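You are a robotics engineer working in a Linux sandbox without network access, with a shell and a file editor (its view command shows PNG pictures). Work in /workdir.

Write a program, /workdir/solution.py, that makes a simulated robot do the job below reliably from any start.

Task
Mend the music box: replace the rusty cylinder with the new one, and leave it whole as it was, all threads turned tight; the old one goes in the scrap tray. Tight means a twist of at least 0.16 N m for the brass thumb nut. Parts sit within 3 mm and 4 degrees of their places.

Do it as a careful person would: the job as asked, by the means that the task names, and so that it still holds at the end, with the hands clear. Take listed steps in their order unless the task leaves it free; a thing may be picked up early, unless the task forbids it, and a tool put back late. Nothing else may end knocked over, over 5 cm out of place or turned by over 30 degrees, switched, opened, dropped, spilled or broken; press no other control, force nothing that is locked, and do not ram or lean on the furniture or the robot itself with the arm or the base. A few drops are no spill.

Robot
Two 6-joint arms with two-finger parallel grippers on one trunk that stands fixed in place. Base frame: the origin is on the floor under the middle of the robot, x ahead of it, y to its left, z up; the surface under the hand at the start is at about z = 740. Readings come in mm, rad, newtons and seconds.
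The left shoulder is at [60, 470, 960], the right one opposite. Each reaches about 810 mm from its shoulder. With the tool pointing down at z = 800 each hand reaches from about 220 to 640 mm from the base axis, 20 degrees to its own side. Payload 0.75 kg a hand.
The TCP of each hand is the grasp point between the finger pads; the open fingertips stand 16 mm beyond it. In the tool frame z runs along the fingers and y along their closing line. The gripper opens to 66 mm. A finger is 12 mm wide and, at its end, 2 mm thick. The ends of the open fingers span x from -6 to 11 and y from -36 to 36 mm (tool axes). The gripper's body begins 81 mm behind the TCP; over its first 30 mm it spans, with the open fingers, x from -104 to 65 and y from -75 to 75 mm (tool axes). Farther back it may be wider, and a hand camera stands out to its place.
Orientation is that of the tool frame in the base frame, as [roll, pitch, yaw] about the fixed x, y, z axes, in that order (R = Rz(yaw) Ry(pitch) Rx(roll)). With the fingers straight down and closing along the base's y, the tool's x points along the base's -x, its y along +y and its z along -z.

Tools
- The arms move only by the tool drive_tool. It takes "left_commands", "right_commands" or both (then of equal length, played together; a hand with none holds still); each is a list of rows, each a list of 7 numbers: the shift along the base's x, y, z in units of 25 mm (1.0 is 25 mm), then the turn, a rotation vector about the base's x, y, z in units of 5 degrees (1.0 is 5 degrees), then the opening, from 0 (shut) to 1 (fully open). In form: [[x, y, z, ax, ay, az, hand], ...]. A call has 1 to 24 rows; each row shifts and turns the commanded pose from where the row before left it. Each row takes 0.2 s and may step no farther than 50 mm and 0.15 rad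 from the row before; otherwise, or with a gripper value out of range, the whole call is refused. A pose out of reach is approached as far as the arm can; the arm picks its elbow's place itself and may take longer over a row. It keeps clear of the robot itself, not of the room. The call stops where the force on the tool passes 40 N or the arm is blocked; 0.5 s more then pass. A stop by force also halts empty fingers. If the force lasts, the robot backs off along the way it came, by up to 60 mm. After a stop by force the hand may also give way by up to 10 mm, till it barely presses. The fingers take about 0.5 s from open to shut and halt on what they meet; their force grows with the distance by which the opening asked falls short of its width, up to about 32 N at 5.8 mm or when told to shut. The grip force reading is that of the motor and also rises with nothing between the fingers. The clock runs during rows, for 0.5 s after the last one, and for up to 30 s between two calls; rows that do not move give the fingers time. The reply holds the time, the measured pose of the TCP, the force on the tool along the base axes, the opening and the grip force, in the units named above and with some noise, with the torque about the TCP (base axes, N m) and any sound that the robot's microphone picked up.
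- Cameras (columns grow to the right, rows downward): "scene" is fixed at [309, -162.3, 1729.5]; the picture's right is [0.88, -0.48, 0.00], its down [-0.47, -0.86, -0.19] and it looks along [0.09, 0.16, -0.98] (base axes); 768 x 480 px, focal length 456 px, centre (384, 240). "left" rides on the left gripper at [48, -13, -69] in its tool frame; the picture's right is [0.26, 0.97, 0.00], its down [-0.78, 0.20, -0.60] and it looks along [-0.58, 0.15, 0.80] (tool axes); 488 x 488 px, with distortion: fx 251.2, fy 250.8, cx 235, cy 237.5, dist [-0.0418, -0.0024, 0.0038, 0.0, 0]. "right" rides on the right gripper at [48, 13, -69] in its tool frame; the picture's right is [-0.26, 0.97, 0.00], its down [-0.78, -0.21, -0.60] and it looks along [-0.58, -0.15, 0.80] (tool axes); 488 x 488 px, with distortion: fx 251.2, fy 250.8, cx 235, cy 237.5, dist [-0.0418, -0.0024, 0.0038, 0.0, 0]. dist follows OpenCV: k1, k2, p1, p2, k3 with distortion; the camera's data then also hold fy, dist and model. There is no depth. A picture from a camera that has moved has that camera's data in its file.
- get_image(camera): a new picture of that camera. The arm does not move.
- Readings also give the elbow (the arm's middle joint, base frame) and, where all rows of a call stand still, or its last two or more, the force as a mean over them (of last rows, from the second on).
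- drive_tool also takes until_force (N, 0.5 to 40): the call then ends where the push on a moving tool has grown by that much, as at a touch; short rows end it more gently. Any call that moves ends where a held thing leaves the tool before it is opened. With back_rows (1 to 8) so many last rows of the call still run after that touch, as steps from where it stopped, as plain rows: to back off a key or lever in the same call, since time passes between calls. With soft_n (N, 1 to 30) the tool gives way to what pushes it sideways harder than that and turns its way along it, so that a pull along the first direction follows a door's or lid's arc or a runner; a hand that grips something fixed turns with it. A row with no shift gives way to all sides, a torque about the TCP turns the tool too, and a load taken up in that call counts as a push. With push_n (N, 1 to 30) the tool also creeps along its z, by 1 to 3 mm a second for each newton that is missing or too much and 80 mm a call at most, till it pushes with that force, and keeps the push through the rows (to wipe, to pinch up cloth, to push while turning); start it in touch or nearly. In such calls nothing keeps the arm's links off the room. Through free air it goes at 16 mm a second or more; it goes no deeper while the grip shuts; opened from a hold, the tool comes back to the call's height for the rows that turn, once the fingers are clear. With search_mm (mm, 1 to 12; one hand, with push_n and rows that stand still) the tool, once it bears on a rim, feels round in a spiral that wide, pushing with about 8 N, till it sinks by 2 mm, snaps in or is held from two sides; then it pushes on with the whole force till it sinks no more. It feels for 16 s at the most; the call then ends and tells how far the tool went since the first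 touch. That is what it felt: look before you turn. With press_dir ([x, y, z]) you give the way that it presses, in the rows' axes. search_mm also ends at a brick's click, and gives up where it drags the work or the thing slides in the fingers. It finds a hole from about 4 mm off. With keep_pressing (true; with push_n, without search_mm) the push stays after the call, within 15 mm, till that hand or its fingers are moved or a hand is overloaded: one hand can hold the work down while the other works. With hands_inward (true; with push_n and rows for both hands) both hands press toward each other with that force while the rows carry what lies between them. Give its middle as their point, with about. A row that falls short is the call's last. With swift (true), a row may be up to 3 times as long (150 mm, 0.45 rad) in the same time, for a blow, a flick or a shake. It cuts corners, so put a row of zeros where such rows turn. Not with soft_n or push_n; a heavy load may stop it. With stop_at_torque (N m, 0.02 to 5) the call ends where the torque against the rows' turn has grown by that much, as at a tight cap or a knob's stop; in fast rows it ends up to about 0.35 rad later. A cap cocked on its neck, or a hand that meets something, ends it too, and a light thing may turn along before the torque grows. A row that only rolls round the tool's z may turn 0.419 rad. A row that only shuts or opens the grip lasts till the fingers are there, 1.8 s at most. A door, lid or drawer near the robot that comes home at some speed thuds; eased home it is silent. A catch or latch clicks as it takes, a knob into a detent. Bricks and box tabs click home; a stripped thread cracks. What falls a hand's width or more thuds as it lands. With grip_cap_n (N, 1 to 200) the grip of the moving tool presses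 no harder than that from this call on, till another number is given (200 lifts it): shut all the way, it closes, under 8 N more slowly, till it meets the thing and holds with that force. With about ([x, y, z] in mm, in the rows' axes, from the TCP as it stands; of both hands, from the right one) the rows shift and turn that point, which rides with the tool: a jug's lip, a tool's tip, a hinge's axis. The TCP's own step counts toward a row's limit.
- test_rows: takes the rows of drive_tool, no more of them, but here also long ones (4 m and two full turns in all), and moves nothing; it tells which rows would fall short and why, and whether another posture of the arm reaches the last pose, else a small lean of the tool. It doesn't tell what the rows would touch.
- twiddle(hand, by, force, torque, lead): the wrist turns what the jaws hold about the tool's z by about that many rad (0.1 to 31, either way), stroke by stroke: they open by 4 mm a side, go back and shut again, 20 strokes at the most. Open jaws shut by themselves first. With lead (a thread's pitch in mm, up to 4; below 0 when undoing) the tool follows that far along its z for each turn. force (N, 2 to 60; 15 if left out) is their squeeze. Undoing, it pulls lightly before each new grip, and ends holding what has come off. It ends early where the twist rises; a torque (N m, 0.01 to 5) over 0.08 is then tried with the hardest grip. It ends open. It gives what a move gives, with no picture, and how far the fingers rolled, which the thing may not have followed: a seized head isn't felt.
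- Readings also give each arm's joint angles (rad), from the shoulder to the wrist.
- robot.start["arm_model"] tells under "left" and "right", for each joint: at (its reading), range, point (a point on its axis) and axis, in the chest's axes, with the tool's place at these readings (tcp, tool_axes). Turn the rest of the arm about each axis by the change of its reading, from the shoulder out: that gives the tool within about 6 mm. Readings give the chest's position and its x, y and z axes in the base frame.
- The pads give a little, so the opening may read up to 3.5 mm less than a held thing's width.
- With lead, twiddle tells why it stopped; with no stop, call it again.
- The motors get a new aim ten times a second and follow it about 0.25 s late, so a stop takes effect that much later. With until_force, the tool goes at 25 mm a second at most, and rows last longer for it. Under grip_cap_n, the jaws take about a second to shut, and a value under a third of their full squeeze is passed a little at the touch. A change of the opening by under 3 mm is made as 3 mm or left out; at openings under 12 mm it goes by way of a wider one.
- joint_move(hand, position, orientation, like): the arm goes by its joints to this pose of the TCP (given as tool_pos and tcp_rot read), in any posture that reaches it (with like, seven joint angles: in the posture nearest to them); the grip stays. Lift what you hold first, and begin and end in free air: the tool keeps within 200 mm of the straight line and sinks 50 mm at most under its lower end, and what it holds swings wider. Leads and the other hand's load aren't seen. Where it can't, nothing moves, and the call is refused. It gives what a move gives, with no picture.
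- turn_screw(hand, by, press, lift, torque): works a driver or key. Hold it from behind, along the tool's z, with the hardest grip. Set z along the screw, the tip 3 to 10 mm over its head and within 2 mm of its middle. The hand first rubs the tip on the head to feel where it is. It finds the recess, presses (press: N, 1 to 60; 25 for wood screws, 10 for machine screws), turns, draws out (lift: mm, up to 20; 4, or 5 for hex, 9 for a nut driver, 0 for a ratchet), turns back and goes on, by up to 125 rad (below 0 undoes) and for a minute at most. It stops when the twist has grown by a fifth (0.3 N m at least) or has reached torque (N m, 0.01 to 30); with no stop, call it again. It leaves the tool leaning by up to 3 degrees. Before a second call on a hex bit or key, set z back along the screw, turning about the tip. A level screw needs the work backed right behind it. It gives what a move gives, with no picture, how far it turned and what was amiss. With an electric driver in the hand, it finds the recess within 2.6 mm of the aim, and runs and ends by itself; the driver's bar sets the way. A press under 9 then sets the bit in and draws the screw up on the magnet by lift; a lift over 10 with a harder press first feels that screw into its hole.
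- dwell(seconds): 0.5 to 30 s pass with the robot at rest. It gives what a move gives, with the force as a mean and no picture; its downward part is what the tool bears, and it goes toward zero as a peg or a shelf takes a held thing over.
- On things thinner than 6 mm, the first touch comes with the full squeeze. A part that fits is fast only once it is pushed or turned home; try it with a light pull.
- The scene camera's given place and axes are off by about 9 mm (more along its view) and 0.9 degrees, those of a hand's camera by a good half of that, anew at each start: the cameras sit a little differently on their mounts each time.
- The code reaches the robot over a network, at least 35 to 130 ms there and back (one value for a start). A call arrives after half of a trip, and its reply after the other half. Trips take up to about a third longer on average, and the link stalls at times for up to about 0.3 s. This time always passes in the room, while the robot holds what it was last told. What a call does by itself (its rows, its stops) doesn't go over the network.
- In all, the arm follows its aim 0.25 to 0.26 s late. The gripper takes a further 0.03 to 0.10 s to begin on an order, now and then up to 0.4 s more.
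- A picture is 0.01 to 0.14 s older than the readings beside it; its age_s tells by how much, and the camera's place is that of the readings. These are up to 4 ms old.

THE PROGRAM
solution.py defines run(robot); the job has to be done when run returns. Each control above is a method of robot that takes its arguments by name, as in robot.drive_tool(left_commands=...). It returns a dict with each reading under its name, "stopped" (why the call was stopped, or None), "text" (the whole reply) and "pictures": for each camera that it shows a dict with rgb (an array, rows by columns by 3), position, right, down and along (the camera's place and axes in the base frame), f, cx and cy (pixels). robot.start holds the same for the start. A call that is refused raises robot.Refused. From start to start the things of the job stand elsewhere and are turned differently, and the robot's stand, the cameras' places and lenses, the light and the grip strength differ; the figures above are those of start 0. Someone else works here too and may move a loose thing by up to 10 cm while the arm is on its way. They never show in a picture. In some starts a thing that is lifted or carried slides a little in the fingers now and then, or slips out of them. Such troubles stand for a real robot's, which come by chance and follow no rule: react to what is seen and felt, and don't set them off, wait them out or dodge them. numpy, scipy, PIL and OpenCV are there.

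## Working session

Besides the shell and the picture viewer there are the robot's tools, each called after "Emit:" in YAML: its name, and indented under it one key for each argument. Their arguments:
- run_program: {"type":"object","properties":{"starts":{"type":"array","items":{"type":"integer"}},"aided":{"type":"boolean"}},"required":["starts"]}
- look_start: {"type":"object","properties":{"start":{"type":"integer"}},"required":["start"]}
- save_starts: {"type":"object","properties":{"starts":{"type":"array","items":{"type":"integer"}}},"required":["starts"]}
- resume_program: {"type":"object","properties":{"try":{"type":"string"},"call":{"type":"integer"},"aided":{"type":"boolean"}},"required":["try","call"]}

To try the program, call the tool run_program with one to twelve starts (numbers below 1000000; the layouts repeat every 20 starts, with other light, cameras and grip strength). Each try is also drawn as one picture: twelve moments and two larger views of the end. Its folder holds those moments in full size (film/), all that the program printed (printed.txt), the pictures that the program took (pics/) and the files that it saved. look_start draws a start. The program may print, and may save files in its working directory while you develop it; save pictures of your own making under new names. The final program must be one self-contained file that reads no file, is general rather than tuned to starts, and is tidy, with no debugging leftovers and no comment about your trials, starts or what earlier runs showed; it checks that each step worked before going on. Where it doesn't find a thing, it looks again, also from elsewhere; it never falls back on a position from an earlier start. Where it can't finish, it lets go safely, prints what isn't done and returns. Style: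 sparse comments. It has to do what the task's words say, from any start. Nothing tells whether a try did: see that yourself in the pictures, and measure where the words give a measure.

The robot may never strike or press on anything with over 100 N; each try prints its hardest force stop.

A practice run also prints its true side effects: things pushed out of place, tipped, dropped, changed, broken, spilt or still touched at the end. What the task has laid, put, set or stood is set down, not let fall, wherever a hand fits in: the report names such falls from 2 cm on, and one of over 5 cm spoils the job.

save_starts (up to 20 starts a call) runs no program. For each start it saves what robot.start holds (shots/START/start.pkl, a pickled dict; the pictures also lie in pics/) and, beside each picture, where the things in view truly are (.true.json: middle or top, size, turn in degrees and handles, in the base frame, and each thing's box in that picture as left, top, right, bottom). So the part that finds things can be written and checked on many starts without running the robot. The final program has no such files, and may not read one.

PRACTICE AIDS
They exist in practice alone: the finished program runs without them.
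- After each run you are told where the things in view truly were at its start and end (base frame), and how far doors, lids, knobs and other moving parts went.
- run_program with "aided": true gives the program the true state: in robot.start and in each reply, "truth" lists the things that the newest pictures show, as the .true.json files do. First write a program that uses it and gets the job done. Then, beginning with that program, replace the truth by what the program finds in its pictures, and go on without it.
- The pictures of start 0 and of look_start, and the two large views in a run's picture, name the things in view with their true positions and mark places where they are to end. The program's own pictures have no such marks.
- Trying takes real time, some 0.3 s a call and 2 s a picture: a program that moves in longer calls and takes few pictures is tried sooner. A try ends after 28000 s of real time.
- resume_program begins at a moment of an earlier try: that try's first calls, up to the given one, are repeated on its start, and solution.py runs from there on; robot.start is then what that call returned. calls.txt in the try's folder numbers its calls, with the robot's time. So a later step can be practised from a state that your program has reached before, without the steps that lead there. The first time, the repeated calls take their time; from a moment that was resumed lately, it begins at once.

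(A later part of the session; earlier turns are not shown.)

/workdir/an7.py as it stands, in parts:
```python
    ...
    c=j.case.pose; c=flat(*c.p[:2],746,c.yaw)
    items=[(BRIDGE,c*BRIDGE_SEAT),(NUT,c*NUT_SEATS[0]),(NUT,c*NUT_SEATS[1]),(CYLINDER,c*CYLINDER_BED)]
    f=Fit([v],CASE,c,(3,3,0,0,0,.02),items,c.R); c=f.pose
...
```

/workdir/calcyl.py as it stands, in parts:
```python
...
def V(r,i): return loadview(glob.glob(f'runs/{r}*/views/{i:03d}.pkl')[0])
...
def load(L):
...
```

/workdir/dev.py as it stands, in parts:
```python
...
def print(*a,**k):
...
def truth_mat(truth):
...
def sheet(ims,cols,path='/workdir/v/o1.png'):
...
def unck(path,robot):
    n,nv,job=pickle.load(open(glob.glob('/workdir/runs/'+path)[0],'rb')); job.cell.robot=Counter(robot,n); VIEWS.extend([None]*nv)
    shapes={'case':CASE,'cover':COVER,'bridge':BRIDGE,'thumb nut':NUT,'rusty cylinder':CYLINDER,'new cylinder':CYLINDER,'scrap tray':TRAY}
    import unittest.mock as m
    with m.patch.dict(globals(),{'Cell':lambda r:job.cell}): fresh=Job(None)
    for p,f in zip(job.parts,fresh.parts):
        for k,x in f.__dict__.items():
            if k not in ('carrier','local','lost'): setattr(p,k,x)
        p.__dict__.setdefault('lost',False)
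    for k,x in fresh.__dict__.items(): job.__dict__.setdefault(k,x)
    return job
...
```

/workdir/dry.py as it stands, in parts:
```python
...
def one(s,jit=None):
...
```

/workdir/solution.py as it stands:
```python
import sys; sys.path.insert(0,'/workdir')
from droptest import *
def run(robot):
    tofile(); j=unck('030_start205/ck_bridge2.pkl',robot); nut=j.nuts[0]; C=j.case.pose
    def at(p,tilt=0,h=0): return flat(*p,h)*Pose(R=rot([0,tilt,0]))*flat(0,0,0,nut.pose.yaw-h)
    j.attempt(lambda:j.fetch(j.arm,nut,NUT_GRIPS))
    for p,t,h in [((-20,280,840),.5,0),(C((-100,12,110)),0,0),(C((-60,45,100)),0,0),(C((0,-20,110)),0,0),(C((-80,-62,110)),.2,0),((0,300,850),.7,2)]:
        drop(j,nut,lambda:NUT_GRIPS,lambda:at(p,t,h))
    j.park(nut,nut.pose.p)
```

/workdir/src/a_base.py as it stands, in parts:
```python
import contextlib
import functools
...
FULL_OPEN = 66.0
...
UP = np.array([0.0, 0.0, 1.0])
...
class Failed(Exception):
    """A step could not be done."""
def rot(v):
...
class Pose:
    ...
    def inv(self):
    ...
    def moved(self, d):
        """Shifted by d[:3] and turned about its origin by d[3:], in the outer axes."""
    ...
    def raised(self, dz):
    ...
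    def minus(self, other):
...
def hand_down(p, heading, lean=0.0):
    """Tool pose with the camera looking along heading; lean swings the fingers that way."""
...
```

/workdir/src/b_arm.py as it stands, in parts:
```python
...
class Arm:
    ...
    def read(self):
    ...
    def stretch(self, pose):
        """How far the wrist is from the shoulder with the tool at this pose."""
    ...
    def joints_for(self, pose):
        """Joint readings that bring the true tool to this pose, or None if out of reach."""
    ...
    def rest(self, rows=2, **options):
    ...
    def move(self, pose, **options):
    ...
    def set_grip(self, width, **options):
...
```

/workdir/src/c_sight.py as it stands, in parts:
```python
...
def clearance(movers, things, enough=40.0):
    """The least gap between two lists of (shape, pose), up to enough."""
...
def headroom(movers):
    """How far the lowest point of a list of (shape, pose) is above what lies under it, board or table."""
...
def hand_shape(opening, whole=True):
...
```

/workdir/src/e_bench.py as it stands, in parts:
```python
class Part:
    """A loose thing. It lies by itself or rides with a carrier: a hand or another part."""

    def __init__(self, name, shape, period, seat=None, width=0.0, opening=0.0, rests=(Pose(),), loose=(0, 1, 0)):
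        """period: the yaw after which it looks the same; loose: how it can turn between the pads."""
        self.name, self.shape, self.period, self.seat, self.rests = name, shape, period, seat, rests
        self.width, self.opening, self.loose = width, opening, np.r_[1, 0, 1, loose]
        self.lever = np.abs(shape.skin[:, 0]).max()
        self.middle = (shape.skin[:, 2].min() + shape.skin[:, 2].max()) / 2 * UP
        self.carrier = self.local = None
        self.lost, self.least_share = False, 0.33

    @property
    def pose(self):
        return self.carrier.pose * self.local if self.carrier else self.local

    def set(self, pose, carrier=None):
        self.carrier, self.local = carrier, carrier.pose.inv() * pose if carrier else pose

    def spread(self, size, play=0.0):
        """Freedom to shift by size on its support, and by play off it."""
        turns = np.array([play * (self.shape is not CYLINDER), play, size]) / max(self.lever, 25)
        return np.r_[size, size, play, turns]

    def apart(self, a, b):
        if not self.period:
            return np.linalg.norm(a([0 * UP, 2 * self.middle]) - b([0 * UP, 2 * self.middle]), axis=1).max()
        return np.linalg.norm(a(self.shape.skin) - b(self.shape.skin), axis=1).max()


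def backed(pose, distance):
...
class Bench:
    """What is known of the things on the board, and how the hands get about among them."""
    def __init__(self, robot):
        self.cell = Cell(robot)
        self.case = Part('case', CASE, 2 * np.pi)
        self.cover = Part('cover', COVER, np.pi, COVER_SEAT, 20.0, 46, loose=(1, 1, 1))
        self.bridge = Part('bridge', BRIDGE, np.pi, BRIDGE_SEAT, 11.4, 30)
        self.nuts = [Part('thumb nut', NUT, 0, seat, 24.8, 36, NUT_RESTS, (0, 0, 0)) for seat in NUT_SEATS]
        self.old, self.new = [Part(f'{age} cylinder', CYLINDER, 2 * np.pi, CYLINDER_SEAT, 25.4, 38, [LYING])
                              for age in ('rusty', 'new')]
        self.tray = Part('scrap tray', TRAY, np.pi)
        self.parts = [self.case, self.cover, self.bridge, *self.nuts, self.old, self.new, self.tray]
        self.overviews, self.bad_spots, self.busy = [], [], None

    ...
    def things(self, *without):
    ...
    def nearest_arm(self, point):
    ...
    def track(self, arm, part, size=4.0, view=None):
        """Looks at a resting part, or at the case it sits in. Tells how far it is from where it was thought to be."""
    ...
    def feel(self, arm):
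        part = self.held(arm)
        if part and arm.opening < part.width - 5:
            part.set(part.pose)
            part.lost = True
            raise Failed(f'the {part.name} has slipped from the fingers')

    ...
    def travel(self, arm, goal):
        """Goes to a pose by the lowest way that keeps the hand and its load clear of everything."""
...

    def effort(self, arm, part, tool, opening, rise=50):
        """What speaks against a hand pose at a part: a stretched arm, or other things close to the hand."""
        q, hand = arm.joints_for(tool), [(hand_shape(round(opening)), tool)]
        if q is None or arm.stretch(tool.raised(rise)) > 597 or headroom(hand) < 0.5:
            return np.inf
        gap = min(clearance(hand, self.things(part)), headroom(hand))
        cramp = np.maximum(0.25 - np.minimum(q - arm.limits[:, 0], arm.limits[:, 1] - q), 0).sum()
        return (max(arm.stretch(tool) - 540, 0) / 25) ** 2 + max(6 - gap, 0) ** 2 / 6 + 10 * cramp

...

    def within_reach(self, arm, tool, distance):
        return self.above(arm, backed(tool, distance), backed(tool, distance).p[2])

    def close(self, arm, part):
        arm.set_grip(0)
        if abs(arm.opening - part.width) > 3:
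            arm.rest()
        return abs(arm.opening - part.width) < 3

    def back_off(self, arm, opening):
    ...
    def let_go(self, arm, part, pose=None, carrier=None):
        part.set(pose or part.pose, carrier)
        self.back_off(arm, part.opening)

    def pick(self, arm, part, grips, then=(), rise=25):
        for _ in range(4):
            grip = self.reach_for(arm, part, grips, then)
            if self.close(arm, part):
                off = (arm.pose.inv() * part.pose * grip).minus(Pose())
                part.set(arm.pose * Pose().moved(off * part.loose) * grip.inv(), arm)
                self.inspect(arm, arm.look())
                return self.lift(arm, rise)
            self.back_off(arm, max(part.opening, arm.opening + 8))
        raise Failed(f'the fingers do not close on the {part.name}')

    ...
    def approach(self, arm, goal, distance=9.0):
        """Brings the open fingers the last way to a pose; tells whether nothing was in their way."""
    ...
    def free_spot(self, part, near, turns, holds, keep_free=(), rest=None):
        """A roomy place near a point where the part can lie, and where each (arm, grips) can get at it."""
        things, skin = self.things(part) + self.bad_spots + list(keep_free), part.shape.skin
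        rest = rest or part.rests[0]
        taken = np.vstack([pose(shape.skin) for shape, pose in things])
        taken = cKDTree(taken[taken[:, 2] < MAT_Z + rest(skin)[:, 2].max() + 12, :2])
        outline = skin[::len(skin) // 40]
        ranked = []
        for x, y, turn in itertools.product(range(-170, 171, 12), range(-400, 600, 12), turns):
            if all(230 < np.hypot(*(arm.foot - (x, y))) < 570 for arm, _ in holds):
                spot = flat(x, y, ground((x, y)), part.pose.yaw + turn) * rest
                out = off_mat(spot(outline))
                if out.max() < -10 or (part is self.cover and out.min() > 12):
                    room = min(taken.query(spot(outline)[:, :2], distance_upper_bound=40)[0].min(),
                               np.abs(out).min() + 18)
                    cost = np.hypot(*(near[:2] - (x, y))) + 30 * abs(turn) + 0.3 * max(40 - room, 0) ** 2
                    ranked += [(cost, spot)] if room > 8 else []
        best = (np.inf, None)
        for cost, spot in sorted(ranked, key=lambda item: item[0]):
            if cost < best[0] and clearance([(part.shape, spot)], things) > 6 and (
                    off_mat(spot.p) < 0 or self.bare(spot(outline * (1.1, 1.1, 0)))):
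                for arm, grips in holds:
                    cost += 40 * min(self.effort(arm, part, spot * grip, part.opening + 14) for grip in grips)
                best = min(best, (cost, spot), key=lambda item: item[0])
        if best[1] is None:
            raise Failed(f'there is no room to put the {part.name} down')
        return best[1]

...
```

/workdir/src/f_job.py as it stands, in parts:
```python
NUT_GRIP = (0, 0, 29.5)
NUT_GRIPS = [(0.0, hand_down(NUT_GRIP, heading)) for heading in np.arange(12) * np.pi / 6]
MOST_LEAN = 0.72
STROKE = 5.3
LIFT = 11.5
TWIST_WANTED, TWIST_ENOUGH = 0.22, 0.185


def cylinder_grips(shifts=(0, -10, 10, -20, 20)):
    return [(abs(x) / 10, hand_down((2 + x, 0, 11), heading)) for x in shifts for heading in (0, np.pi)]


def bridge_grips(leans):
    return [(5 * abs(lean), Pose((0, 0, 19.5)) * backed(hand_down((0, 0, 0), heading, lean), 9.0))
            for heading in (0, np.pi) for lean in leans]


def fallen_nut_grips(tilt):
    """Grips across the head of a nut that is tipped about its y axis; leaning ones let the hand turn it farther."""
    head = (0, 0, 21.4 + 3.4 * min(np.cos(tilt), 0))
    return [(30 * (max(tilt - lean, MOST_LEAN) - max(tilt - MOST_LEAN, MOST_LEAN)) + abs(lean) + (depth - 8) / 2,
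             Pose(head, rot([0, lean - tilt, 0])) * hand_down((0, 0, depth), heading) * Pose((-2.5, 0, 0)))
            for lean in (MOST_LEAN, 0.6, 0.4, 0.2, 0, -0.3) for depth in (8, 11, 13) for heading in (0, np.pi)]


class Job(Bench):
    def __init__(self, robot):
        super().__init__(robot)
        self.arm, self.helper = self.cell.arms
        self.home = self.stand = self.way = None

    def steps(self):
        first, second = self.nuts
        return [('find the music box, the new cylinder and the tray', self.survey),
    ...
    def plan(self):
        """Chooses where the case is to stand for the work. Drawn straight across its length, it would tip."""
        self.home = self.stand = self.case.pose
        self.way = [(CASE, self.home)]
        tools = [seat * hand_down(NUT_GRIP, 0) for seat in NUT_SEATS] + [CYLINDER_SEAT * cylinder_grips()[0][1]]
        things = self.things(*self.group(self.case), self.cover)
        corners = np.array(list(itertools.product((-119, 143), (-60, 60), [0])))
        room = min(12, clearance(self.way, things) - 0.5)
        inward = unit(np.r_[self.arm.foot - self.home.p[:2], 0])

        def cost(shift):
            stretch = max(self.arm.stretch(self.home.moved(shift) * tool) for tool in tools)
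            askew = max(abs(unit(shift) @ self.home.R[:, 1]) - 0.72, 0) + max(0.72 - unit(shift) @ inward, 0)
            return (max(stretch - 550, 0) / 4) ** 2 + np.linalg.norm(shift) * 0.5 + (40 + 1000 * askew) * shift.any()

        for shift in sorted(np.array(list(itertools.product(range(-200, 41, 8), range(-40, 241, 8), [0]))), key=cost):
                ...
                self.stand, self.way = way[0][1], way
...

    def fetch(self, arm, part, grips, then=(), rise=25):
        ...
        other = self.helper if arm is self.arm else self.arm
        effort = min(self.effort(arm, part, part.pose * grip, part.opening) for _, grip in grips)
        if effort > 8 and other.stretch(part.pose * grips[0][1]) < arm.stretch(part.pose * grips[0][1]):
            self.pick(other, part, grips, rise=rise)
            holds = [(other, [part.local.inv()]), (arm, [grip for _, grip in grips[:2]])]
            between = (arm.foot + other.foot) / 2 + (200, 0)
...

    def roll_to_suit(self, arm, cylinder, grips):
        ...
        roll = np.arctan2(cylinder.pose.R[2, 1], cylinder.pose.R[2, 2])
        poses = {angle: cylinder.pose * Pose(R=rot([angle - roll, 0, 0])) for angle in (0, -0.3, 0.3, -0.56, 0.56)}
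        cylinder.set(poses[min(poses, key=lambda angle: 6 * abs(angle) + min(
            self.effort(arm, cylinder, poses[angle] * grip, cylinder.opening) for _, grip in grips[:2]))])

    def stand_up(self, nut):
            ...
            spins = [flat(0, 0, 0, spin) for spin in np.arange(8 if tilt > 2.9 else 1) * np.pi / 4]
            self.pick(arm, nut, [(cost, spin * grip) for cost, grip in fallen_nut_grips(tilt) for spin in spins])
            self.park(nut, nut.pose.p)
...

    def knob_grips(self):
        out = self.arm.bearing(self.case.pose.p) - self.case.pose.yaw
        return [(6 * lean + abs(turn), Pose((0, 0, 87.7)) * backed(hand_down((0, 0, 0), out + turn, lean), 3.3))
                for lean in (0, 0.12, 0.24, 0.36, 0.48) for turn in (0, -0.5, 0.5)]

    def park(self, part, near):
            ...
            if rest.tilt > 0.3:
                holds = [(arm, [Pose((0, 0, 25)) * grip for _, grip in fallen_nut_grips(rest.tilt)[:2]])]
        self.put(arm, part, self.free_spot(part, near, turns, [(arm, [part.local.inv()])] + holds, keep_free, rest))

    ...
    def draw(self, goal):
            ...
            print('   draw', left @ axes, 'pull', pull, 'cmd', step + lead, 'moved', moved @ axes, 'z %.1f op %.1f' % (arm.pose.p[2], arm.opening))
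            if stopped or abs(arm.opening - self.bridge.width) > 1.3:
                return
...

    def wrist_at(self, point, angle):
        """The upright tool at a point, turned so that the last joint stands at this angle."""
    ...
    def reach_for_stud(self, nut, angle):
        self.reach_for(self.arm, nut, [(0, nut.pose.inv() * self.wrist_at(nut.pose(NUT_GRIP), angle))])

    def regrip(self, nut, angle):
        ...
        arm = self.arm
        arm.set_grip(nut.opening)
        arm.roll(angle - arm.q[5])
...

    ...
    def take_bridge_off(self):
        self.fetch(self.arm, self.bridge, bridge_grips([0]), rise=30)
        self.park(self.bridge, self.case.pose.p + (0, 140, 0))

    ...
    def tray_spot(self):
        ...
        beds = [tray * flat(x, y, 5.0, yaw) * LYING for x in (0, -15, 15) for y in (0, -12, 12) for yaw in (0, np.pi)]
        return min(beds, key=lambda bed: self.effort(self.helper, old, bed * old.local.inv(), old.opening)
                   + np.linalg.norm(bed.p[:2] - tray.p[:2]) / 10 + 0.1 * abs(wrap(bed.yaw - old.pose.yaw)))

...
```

```bash
cd /workdir && cat > t9.py <<'E'
import dry,dev
from dry import *
_c=Bench.choose
G={}
def ch(s,arm,part,grips,then=()):
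    g=_c(s,arm,part,grips,then)
    for k,pose in enumerate((part.pose,*then)):
        G.setdefault((part.name,bool(part.carrier) or k>0),[]).append(round(clearance([(hand_shape(part.opening),pose*g)],s.things(part)),1))
    return g
Bench.choose=ch
for s in (0,2,9,13,16): one(s)
for k,v in G.items(): print(k,sorted(map(float,v))[:8])
E
python3 t9.py | tail -12
```

```text
13 ok shift [0. 0.] 17s
16 ok shift [-72. 160.] 21s
('cover', True) [14.5, 14.5, 14.6, 14.6, 15.1, 15.1, 18.5, 18.5]
('bridge', True) [0.8, 1.7, 5.9, 6.0, 6.0, 6.0, 6.0, 6.3]
('thumb nut', True) [3.4, 3.4, 3.7, 3.7, 3.7, 3.7, 3.8, 4.2]
('rusty cylinder', True) [4.9, 4.9, 4.9, 4.9, 4.9]
('rusty cylinder', False) [8.6, 11.8, 12.3, 12.5, 22.0]
('new cylinder', False) [10.9, 10.9, 11.0, 12.3, 12.5, 14.5, 20.3, 34.6]
('new cylinder', True) [4.9, 4.9, 4.9, 4.9, 4.9]
('bridge', False) [6.7, 7.4, 8.2, 9.5, 13.5]
('thumb nut', False) [6.6, 6.6, 6.6, 6.6, 6.6, 10.5, 16.1, 17.5]
('cover', False) [40.0, 40.0, 40.0, 40.0, 40.0]
```

```bash
cd /workdir && python3 - <<'E'
def sub(path,a,b,n=1):
    s=open(path).read(); assert s.count(a)==n,(path,a,s.count(a)); open(path,'w').write(s.replace(a,b))
J='src/f_job.py'; B='src/e_bench.py'
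sub('src/a_base.py','import contextlib','import collections\nimport contextlib')
sub(B,'''class Part:''','''# A way to hold a part: the tool's pose in the part's axes, the width held and the opening to go round it.
Grip = collections.namedtuple('Grip', 'cost tool width opening')


class Part:''')
sub(B,"seat=None, width=0.0, opening=0.0, rests","seat=None, rests")
sub(B,"        self.width, self.opening, self.loose = width, opening, np.r_[1, 0, 1, loose]\n","        self.loose = np.r_[1, 0, 1, loose]\n")
sub(B,"self.carrier = self.local = None\n","self.carrier = self.local = self.grip = None\n")
sub(B,'''    def set(self, pose, carrier=None):''','''    @property
    def as_held(self):
        return self.grip._replace(cost=0, tool=self.local.inv())

    def set(self, pose, carrier=None):''')
sub(B,"COVER_SEAT, 20.0, 46, loose","COVER_SEAT, loose")
sub(B,"BRIDGE_SEAT, 11.4, 30)","BRIDGE_SEAT)")
sub(B,"seat, 24.8, 36, NUT_RESTS","seat, NUT_RESTS")
sub(B,"CYLINDER_SEAT, 25.4, 38, [LYING])\n                              for","CYLINDER_SEAT, [LYING])\n                              for")
sub(B,"arm.opening < part.width - 5","arm.opening < part.grip.width - 5")
s=open(B).read()
a=s.index("    def effort("); b=s.index("    def within_reach(")
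s=s[:a]+'''    def effort(self, arm, part, pose, grip, room=0):
        """What speaks against a grip on a part at a pose: a stretched arm, or other things close to the hand."""
        tool = pose * grip.tool
        hand = [(hand_shape(round(grip.opening + room)), tool)]
        q = arm.joints_for(tool) if arm.stretch(tool.raised(50)) < 597 and headroom(hand) > 0.5 else None
        if q is None:
            return np.inf
        gap = min(clearance(hand, self.things(part), 8), headroom(hand))
        cramp = np.maximum(0.25 - np.minimum(q - arm.limits[:, 0], arm.limits[:, 1] - q), 0).sum()
        return (max(arm.stretch(tool) - 540, 0) / 25) ** 2 + max(6 - gap, 0) ** 2 / 6 + 14 * max(-gap, 0) + 10 * cramp

    def best_grip(self, arm, part, grips, poses, room=0):
        """The grip that costs least at all these poses of the part, with its cost."""
        least, best = np.inf, grips[0]
        for grip in sorted(grips, key=lambda grip: grip.cost):
            if grip.cost < least:
                cost = grip.cost + sum(self.effort(arm, part, pose, grip, room) for pose in poses)
                least, best = min((least, best), (cost, grip), key=lambda item: item[0])
        return least, best

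    def reach_for(self, arm, part, grips, then=()):
        """Puts the open fingers round a part, looking again on the way. then: poses it is to be brought to."""
        tilt, blocked = part.pose.tilt, 0
        for _ in range(6):
            cost, grip = self.best_grip(arm, part, grips, [part.pose, *then])
            if cost > 100 or blocked > 2 or abs(part.pose.tilt - tilt) > 0.25:
                break
            arm.grip, part.grip = 1.0, grip
            self.travel(arm, self.within_reach(arm, part.pose * grip.tool, 60))
            if self.track(arm, part) > 10:
                continue
            arm.grip = grip.opening / FULL_OPEN
            arm.move(backed(part.pose * grip.tool, 26), step=12.0)
            if self.track(arm, part, 2.0) > 5:
                continue
            if self.approach(arm, part.pose * grip.tool, 13.0 if self.effort(arm, part, part.pose, grip) < 5 else 24.0):
                return
            arm.move(backed(part.pose * grip.tool, 30), step=6.0)
            alike = [g.width == grip.width and np.abs(g.tool.R - grip.tool.R).max() < 0.15 for g in grips]
            grips, blocked = [g._replace(cost=g.cost + 8 * same) for g, same in zip(grips, alike)], blocked + 1
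        raise Failed(f'the {arm.name} hand does not get round the {part.name}')

'''+s[b:]
open(B,'w').write(s)
sub(B,"abs(arm.opening - part.width)","abs(arm.opening - part.grip.width)",2)
sub(B,"self.back_off(arm, part.opening)","self.back_off(arm, part.grip.opening)")
sub(B,'''            grip = self.reach_for(arm, part, grips, then)
            if self.close(arm, part):
                off = (arm.pose.inv() * part.pose * grip).minus(Pose())
                part.set(arm.pose * Pose().moved(off * part.loose) * grip.inv(), arm)
''','''            self.reach_for(arm, part, grips, then)
            if self.close(arm, part):
                off = (arm.pose.inv() * part.pose * part.grip.tool).minus(Pose())
                part.set(arm.pose * Pose().moved(off * part.loose) * part.grip.tool.inv(), arm)
''')
sub(B,"max(part.opening, arm.opening + 8)","max(part.grip.opening, arm.opening + 6)")
sub(B,'''                for arm, grips in holds:
                    cost += 40 * min(self.effort(arm, part, spot * grip, part.opening + 14) for grip in grips)
''','''                cost += 40 * sum(self.best_grip(arm, part, grips, [spot], 14)[0] for arm, grips in holds)
''')
s=open(J).read()
a=s.index("NUT_GRIP ="); b=s.index("class Job(")
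s=s[:a]+'''NUT_GRIP = (0, 0, 29.5)
NUT_GRIPS = [Grip(cost, hand_down(NUT_GRIP, heading), 24.8, opening)
             for cost, opening in ((0, 36), (3, 30)) for heading in np.arange(12) * np.pi / 6]
MOST_LEAN = 0.72
STROKE = 5.3
LIFT = 11.5
TWIST_WANTED, TWIST_ENOUGH = 0.22, 0.185


def cylinder_grips(shifts=(0, -10, 10, -20, 20)):
    return [Grip(cost + abs(x) / 10, hand_down((2 + x, 0, 11), heading), 25.4, opening)
            for cost, opening in ((0, 38), (3, 31)) for x in shifts for heading in (0, np.pi)]


def bridge_grips(leans=(0,)):
    return [Grip(5 * abs(lean), Pose((0, 0, 19.5)) * backed(hand_down((0, 0, 0), heading, lean), 9.0), 11.4, 30)
            for heading in (0, np.pi) for lean in leans]


def fallen_nut_grips(tilt):
    """Grips across the head or stem of a nut tipped about its y axis. Leaning ones let the hand turn it farther."""
    grips = []
    for (cost, height, width, opening), lean, depth, heading in itertools.product(
            ((0, 21.4, 24.8, 36), (3, 21.4, 24.8, 30), (2, 7.0, 14.3, 23)),
            (MOST_LEAN, 0.6, 0.4, 0.2, 0, -0.35), (8, 12), (0, np.pi)):
        if height > 16 or tilt - lean > 1.55:
            cost += 30 * (max(tilt - lean, MOST_LEAN) - max(tilt - MOST_LEAN, MOST_LEAN)) + abs(lean) + (depth - 8) / 2
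            tool = Pose(height * UP, rot([0, lean - tilt, 0])) * hand_down(depth * UP, heading) * Pose((-2.5, 0, 0))
            grips.append(Grip(cost, tool, width, opening))
    return grips


'''+s[b:]
open(J,'w').write(s)
sub(J,"cylinder_grips()[0][1]","cylinder_grips()[0].tool",2)
sub(J,'''        effort = min(self.effort(arm, part, part.pose * grip, part.opening) for _, grip in grips)
        if effort > 8 and other.stretch(part.pose * grips[0][1]) < arm.stretch(part.pose * grips[0][1]):
''','''        if self.nearest_arm(part.pose.p) is other and self.best_grip(arm, part, grips, [part.pose])[0] > 8:
''')
sub(J,"holds = [(other, [part.local.inv()]), (arm, [grip for _, grip in grips[:2]])]","holds = [(other, [part.as_held]), (arm, grips[:2])]")
sub(J,'''        poses = {angle: cylinder.pose * Pose(R=rot([angle - roll, 0, 0])) for angle in (0, -0.3, 0.3, -0.56, 0.56)}
        cylinder.set(poses[min(poses, key=lambda angle: 6 * abs(angle) + min(
            self.effort(arm, cylinder, poses[angle] * grip, cylinder.opening) for _, grip in grips[:2]))])
''','''        poses = [cylinder.pose * Pose(R=rot([angle - roll, 0, 0])) for angle in (0, -0.3, 0.3, -0.56, 0.56)]
        cylinder.set(min(poses, key=lambda pose: 6 * pose.tilt + self.best_grip(arm, cylinder, grips, [pose])[0]))
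''')
sub(J,"[(cost, spin * grip) for cost, grip in fallen_nut_grips(tilt) for spin in spins]","[g._replace(tool=spin * g.tool) for g in fallen_nut_grips(tilt) for spin in spins]")
sub(J,'''        return [(6 * lean + abs(turn), Pose((0, 0, 87.7)) * backed(hand_down((0, 0, 0), out + turn, lean), 3.3))
''','''        return [Grip(6 * lean + abs(turn), backed(hand_down((0, 0, 87.7), out + turn, lean), 3.3), 20.0, 46)
''')
sub(J,"Pose((0, 0, 19.5)) * backed(hand_down((0, 0, 0), heading, lean), 9.0)","backed(hand_down((0, 0, 19.5), heading, lean), 9.0)")
sub(J,"[(arm, [Pose((0, 0, 25)) * grip for _, grip in fallen_nut_grips(rest.tilt)[:2]])]","[(arm, [g._replace(tool=g.tool.raised(25)) for g in fallen_nut_grips(rest.tilt)[:2]])]")
sub(J,"[(arm, [part.local.inv()])] + holds","[(arm, [part.as_held])] + holds")
sub(J,"self.bridge.width","self.bridge.grip.width")
sub(J,"        self.reach_for(self.arm, nut, [(0, nut.pose.inv() * self.wrist_at(nut.pose(NUT_GRIP), angle))])","        tool = nut.pose.inv() * self.wrist_at(nut.pose(NUT_GRIP), angle)\n        self.reach_for(self.arm, nut, [NUT_GRIPS[0]._replace(tool=tool)])")
sub(J,"arm.set_grip(nut.opening)","arm.set_grip(NUT_GRIPS[0].opening)")
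sub(J,"bridge_grips([0])","bridge_grips()",2)
sub(J,"self.effort(self.helper, old, bed * old.local.inv(), old.opening)","self.effort(self.helper, old, bed, old.as_held)")
sub('dev.py',"('carrier','local','lost'): setattr(p,k,x)\n        p.__dict__.setdefault('lost',False)","('carrier','local','lost','grip'): setattr(p,k,x)\n        p.__dict__.setdefault('lost',False); p.__dict__.setdefault('grip',None)")
E
python3 dry.py 2 9 16 | tail -3; sed -i 's/^    for p,t,h in .*/    for p,t,h in [(C((-60,45,100)),0,0),(C((0,-20,110)),0,0),(C((-80,-62,110)),.2,0),(C((-90,-20,120)),0,0),((0,300,850),.7,2),(C((0,30,120)),0,0)]:/' solution.py
```

```text
2 ok shift [-80.  72.] 20s
9 ok shift [-64. 144.] 19s
16 ok shift [-72. 160.] 20s
```

Emit:
resume_program:
  try: "030_start205"
  call: 501
  aided: true

```text
start 205: the program crashed; ended at 695 s after 46 calls; force stops 0; side effects: none; picture: runs/035_start205/film.png
truly, at the start (base frame, mm): walnut music box case middle [395.0, 128.0, 788.0], turned -85.0 degrees; new cylinder middle [319.0, -145.0, 760.0], turned 133.0 degrees; steel bridge middle [406.0, 139.0, 830.0], turned -85.0 degrees; glazed cover middle [394.0, 138.0, 832.0], turned -85.0 degrees; brass thumb nut middle [400.0, 221.0, 836.0], turned -85.0 degrees; brass thumb nut middle [413.0, 58.0, 836.0], turned -85.0 degrees; rusty cylinder middle [406.0, 139.0, 815.0], turned -85.0 degrees; scrap tray top [449.0, -162.0, 750.0], turned -88.0 degrees; blue craft board middle [353.0, 96.0, 755.0], turned -88.0 degrees; scrap tray middle [449.0, -162.0, 759.0], turned -88.0 degrees; music box leaflet middle [692.0, 96.0, 873.0], turned -86.0 degrees
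truly, at the end (base frame, mm): walnut music box case middle [394.0, 129.0, 788.0], turned -85.0 degrees; new cylinder middle [406.0, 139.0, 815.0], turned -85.0 degrees; steel bridge middle [406.0, 140.0, 830.0], turned -85.0 degrees; glazed cover middle [351.0, 610.0, 787.0], turned 6.0 degrees; brass thumb nut middle [573.0, 263.0, 753.0], turned 5.0 degrees; brass thumb nut middle [450.0, 314.0, 759.0], turned 179.0 degrees; rusty cylinder middle [457.0, -161.0, 764.0], turned 93.0 degrees; scrap tray top [450.0, -162.0, 750.0], turned -88.0 degrees; music box leaflet middle [692.0, 96.0, 873.0], turned -86.0 degrees; blue craft board middle [353.0, 96.0, 755.0], turned -88.0 degrees; scrap tray middle [450.0, -162.0, 759.0], turned -88.0 degrees; keepsake box middle [545.0, -500.0, 764.0], turned -90.0 degrees
--- drop thumb nut [ 82.86 114.42 843.63] call 521
  found [226.72 167.22 753.  ] tilt 90 after 26
  mishap Failed('the left hand does not get round the thumb nut')
  mishap Failed('the left hand does not get round the thumb nut')
  mishap Failed('the left hand does not get round the thumb nut')
  mishap Failed('the left hand does not get round the thumb nut')
  mishap Failed('the left hand does not get round the thumb nut')
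  mishap Failed('the left hand does not get round the thumb nut')
Traceback (most recent call last):
  File "/workdir/src/f_job.py", line 65, in attempt
    return step()
  File "/workdir/droptest.py", line 15, in step
    try: j.fetch(arm,part,grips())
         ~~~~~~~^^^^^^^^^^^^^^^^^^
  File "/workdir/src/f_job.py", line 127, in fetch
    self.stand_up(part)
    ~~~~~~~~~~~~~^^^^^^
  File "/workdir/src/f_job.py", line 153, in stand_up
    self.pick(arm, nut, [g._replace(tool=spin * g.tool) for g in fallen_nut_grips(tilt) for spin in spins])
    ~~~~~~~~~^^^^^^^^^^^^^^^^^^^^^^^^^^^^^^^^^^^^^^^^^^^^^^^^^^^^^^^^^^^^^^^^^^^^^^^^^^^^^^^^^^^^^^^^^^^^^^
  File "/workdir/dev.py", line 72, in g
    r=f(self,*a,**k)
  File "/workdir/src/e_bench.py", line 324, in pick
    self.reach_for(arm, part, grips, then)
    ~~~~~~~~~~~~~~^^^^^^^^^^^^^^^^^^^^^^^^
  File "/workdir/dev.py", line 72, in g
    r=f(self,*a,**k)
  File "/workdir/src/e_bench.py", line 301, in reach_for
    raise Failed(f'the {arm.name} hand does not get round the {part.name}')
dev.Failed: the left hand does not get round the thumb nut

The above exception was the direct cause of the following exception:

Traceback (most recent call last):
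  File "solution.py", line 8, in run
    drop(j,nut,lambda:NUT_GRIPS,lambda:at(p,t,h))
    ~~~~^^^^^^^^^^^^^^^^^^^^^^^^^^^^^^^^^^^^^^^^^
  File "/workdir/droptest.py", line 17, in drop
    j.attempt(step)
    ~~~~~~~~~^^^^^^
  File "/workdir/src/f_job.py", line 68, in attempt
    raise Failed(str(mishap)) from mishap
dev.Failed: the left hand does not get round the thumb nut
```

```bash
cd /workdir && ls runs/035_start205/views | tail -3; grep '^!' runs/035_start205/log.txt; python3 - <<'E'
from calcyl import *
import os
n=len(os.listdir('runs/035_start205/views')); ids=sorted(int(f[:3]) for f in os.listdir('runs/035_start205/views'))[-3:]
ims=[(255*(V('035',i).rgb/255.)**.7).astype(np.uint8) for i in ids]
sheet(ims,3)
import json
for s in range(20):
    t=json.load(open(glob.glob(f'shots/{s}/pics/*scene.true.json')[0])); t=t if isinstance(t,list) else t.get('things',t)
    B,o=truth_mat(t); l=[x for x in t if 'leaflet' in x['name']][0]
    print(s,o[l['name']].p,round(np.degrees(o[l['name']].yaw)),l.get('size'),B.p[:2],round(np.degrees(B.yaw)),[ (x['name'][:12],np.round(o[x['name']].p[:2]).tolist()) for x in t if 'centre' in x and not any(k in x['name'] for k in ('nut','cyl','cover','case','bridge','tray','leaflet','board'))])
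E
```

```text
076.pkl
077.pkl
078.pkl
! examine thumb nut 0.50 0.44 [226.72 167.22 753.  ] tilt 90
! found thumb nut [226.72 167.22 753.  ] tilt 90Traceback (most recent call last):
  File "<stdin>", line 9, in <module>
IndexError: list index out of range
```

View /workdir/v/o1.png

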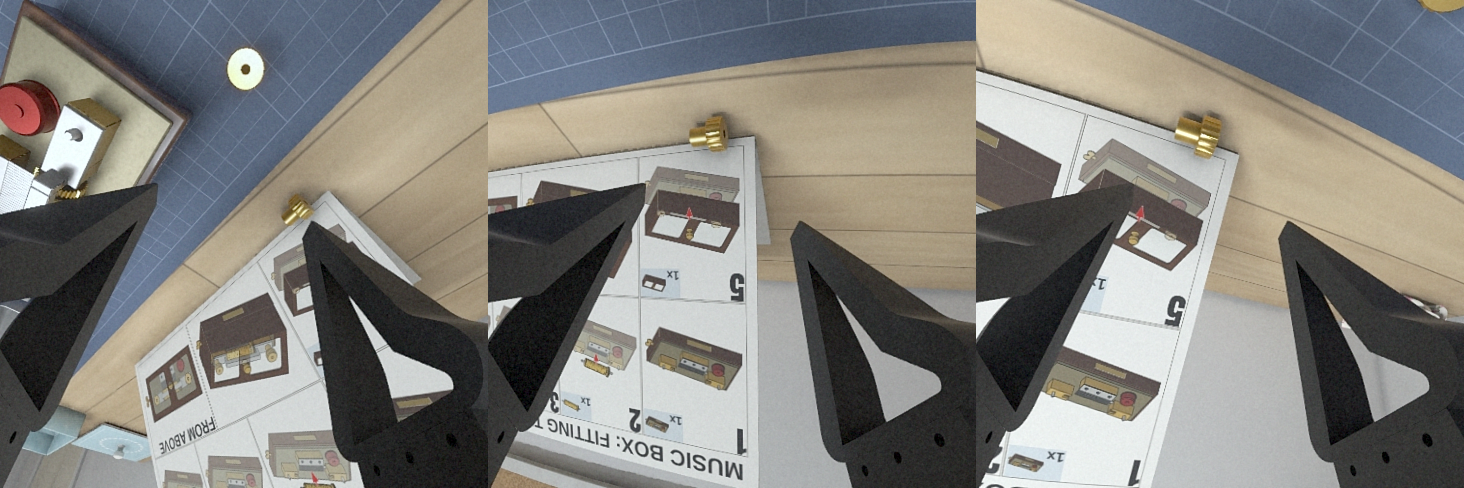

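```bash
cd /workdir && cat lay.py | head -20; python3 - <<'E'
from lay import *
import json
for s in range(20):
    T=[]
    for f in glob.glob(f'shots/{s}/**/*.true.json',recursive=True):
        t=json.load(open(f)); T+=t if isinstance(t,list) else t.get('things',t)
    B,o=truth_mat(T); l=[x for x in T if 'leaflet' in x['name']]
    if not l: print(s,'none'); continue
    l=l[0]
    print(s,o[l['name']].p,round(np.degrees(o[l['name']].yaw)),l.get('size'),B.p[:2],round(np.degrees(B.yaw)),{x['name'][:10]:np.round(o[x['name']].p[:2]).tolist() for x in T if 'centre' in x and not any(k in x['name'] for k in ('nut','cyl','cover','case','bridge','tray','leaflet','board'))})
E
```

```text
from meas import *
def layout(s):
    T=truth_of(s); B,t=truth_mat(T); Bi=B.inv()
    c=t['glazed cover']; case=flat(*c.p[:2],746,c.yaw)
    return B,t,case,Bi([60,470,0])[:2],Bi([60,-470,0])[:2]
if __name__=='__main__':
  for s in range(20):
    B,t,case,fl,fr=layout(s); r=lambda p,f=fl:np.linalg.norm(np.array(p)[:2]-f)
    n=t['new cylinder']; tr=t['scrap tray']; d=case.p[:2]-fl
    print('%2d footL %5.0f %4.0f case %4.0f %4.0f %5.0f dir %4.0f knob %3.0f bar %3.0f %3.0f %3.0f nuts %3.0f %3.0f | new %4.0f %4.0f %3.0f %4.0f rR %3.0f rL %3.0f tray %3.0f %4.0f %4.0f rR %3.0f rL %3.0f'%(s,*fl,*case.p[:2],np.degrees(case.yaw),np.degrees(np.arctan2(d[1],d[0])),r(case.p),r(case((-40,12,0))),r(case((0,12,0))),r(case((40,12,0))),r(case((-82,12,0))),r(case((82,12,0))),*n.p,np.degrees(n.yaw),r(n.p,fr),r(n.p),*tr.p[:2],np.degrees(tr.yaw),r(tr.p,fr),r(tr.p)))
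0 none
1 none
2 [305. -61. 873.] -89 [420.0, 193.0, 265.0] [362.  29.] 0 {}
3 none
4 none
5 [338.79  -1.83 873.  ] -88 [420.0, 193.0, 265.0] [353.35  86.01] 2 {}
6 none
7 none
8 none
9 [320.   2. 873.] -86 [420.0, 193.0, 265.0] [392.  -7.] 0 {}
10 [346.27  55.05 873.  ] -78 [420.0, 193.0, 265.0] [410.83  13.  ] -1 {}
11 none
12 [325.96 -52.7  873.  ] -97 [420.0, 193.0, 265.0] [357.17 110.  ] 1 {}
13 none
14 [348.01  64.93 873.  ] -78 [420.0, 193.0, 265.0] [357.17  52.  ] 1 {}
15 [316. -31. 873.] -96 [420.0, 193.0, 265.0] [407.  -2.] 0 {}
16 [345.74 -91.   873.  ] -89 [420.0, 193.0, 265.0] [400.65  20.01] -2 {}
17 none
18 none
19 [341.91   2.03 873.  ] -100 [420.0, 193.0, 265.0] [411.17 -27.  ] 1 {}
```

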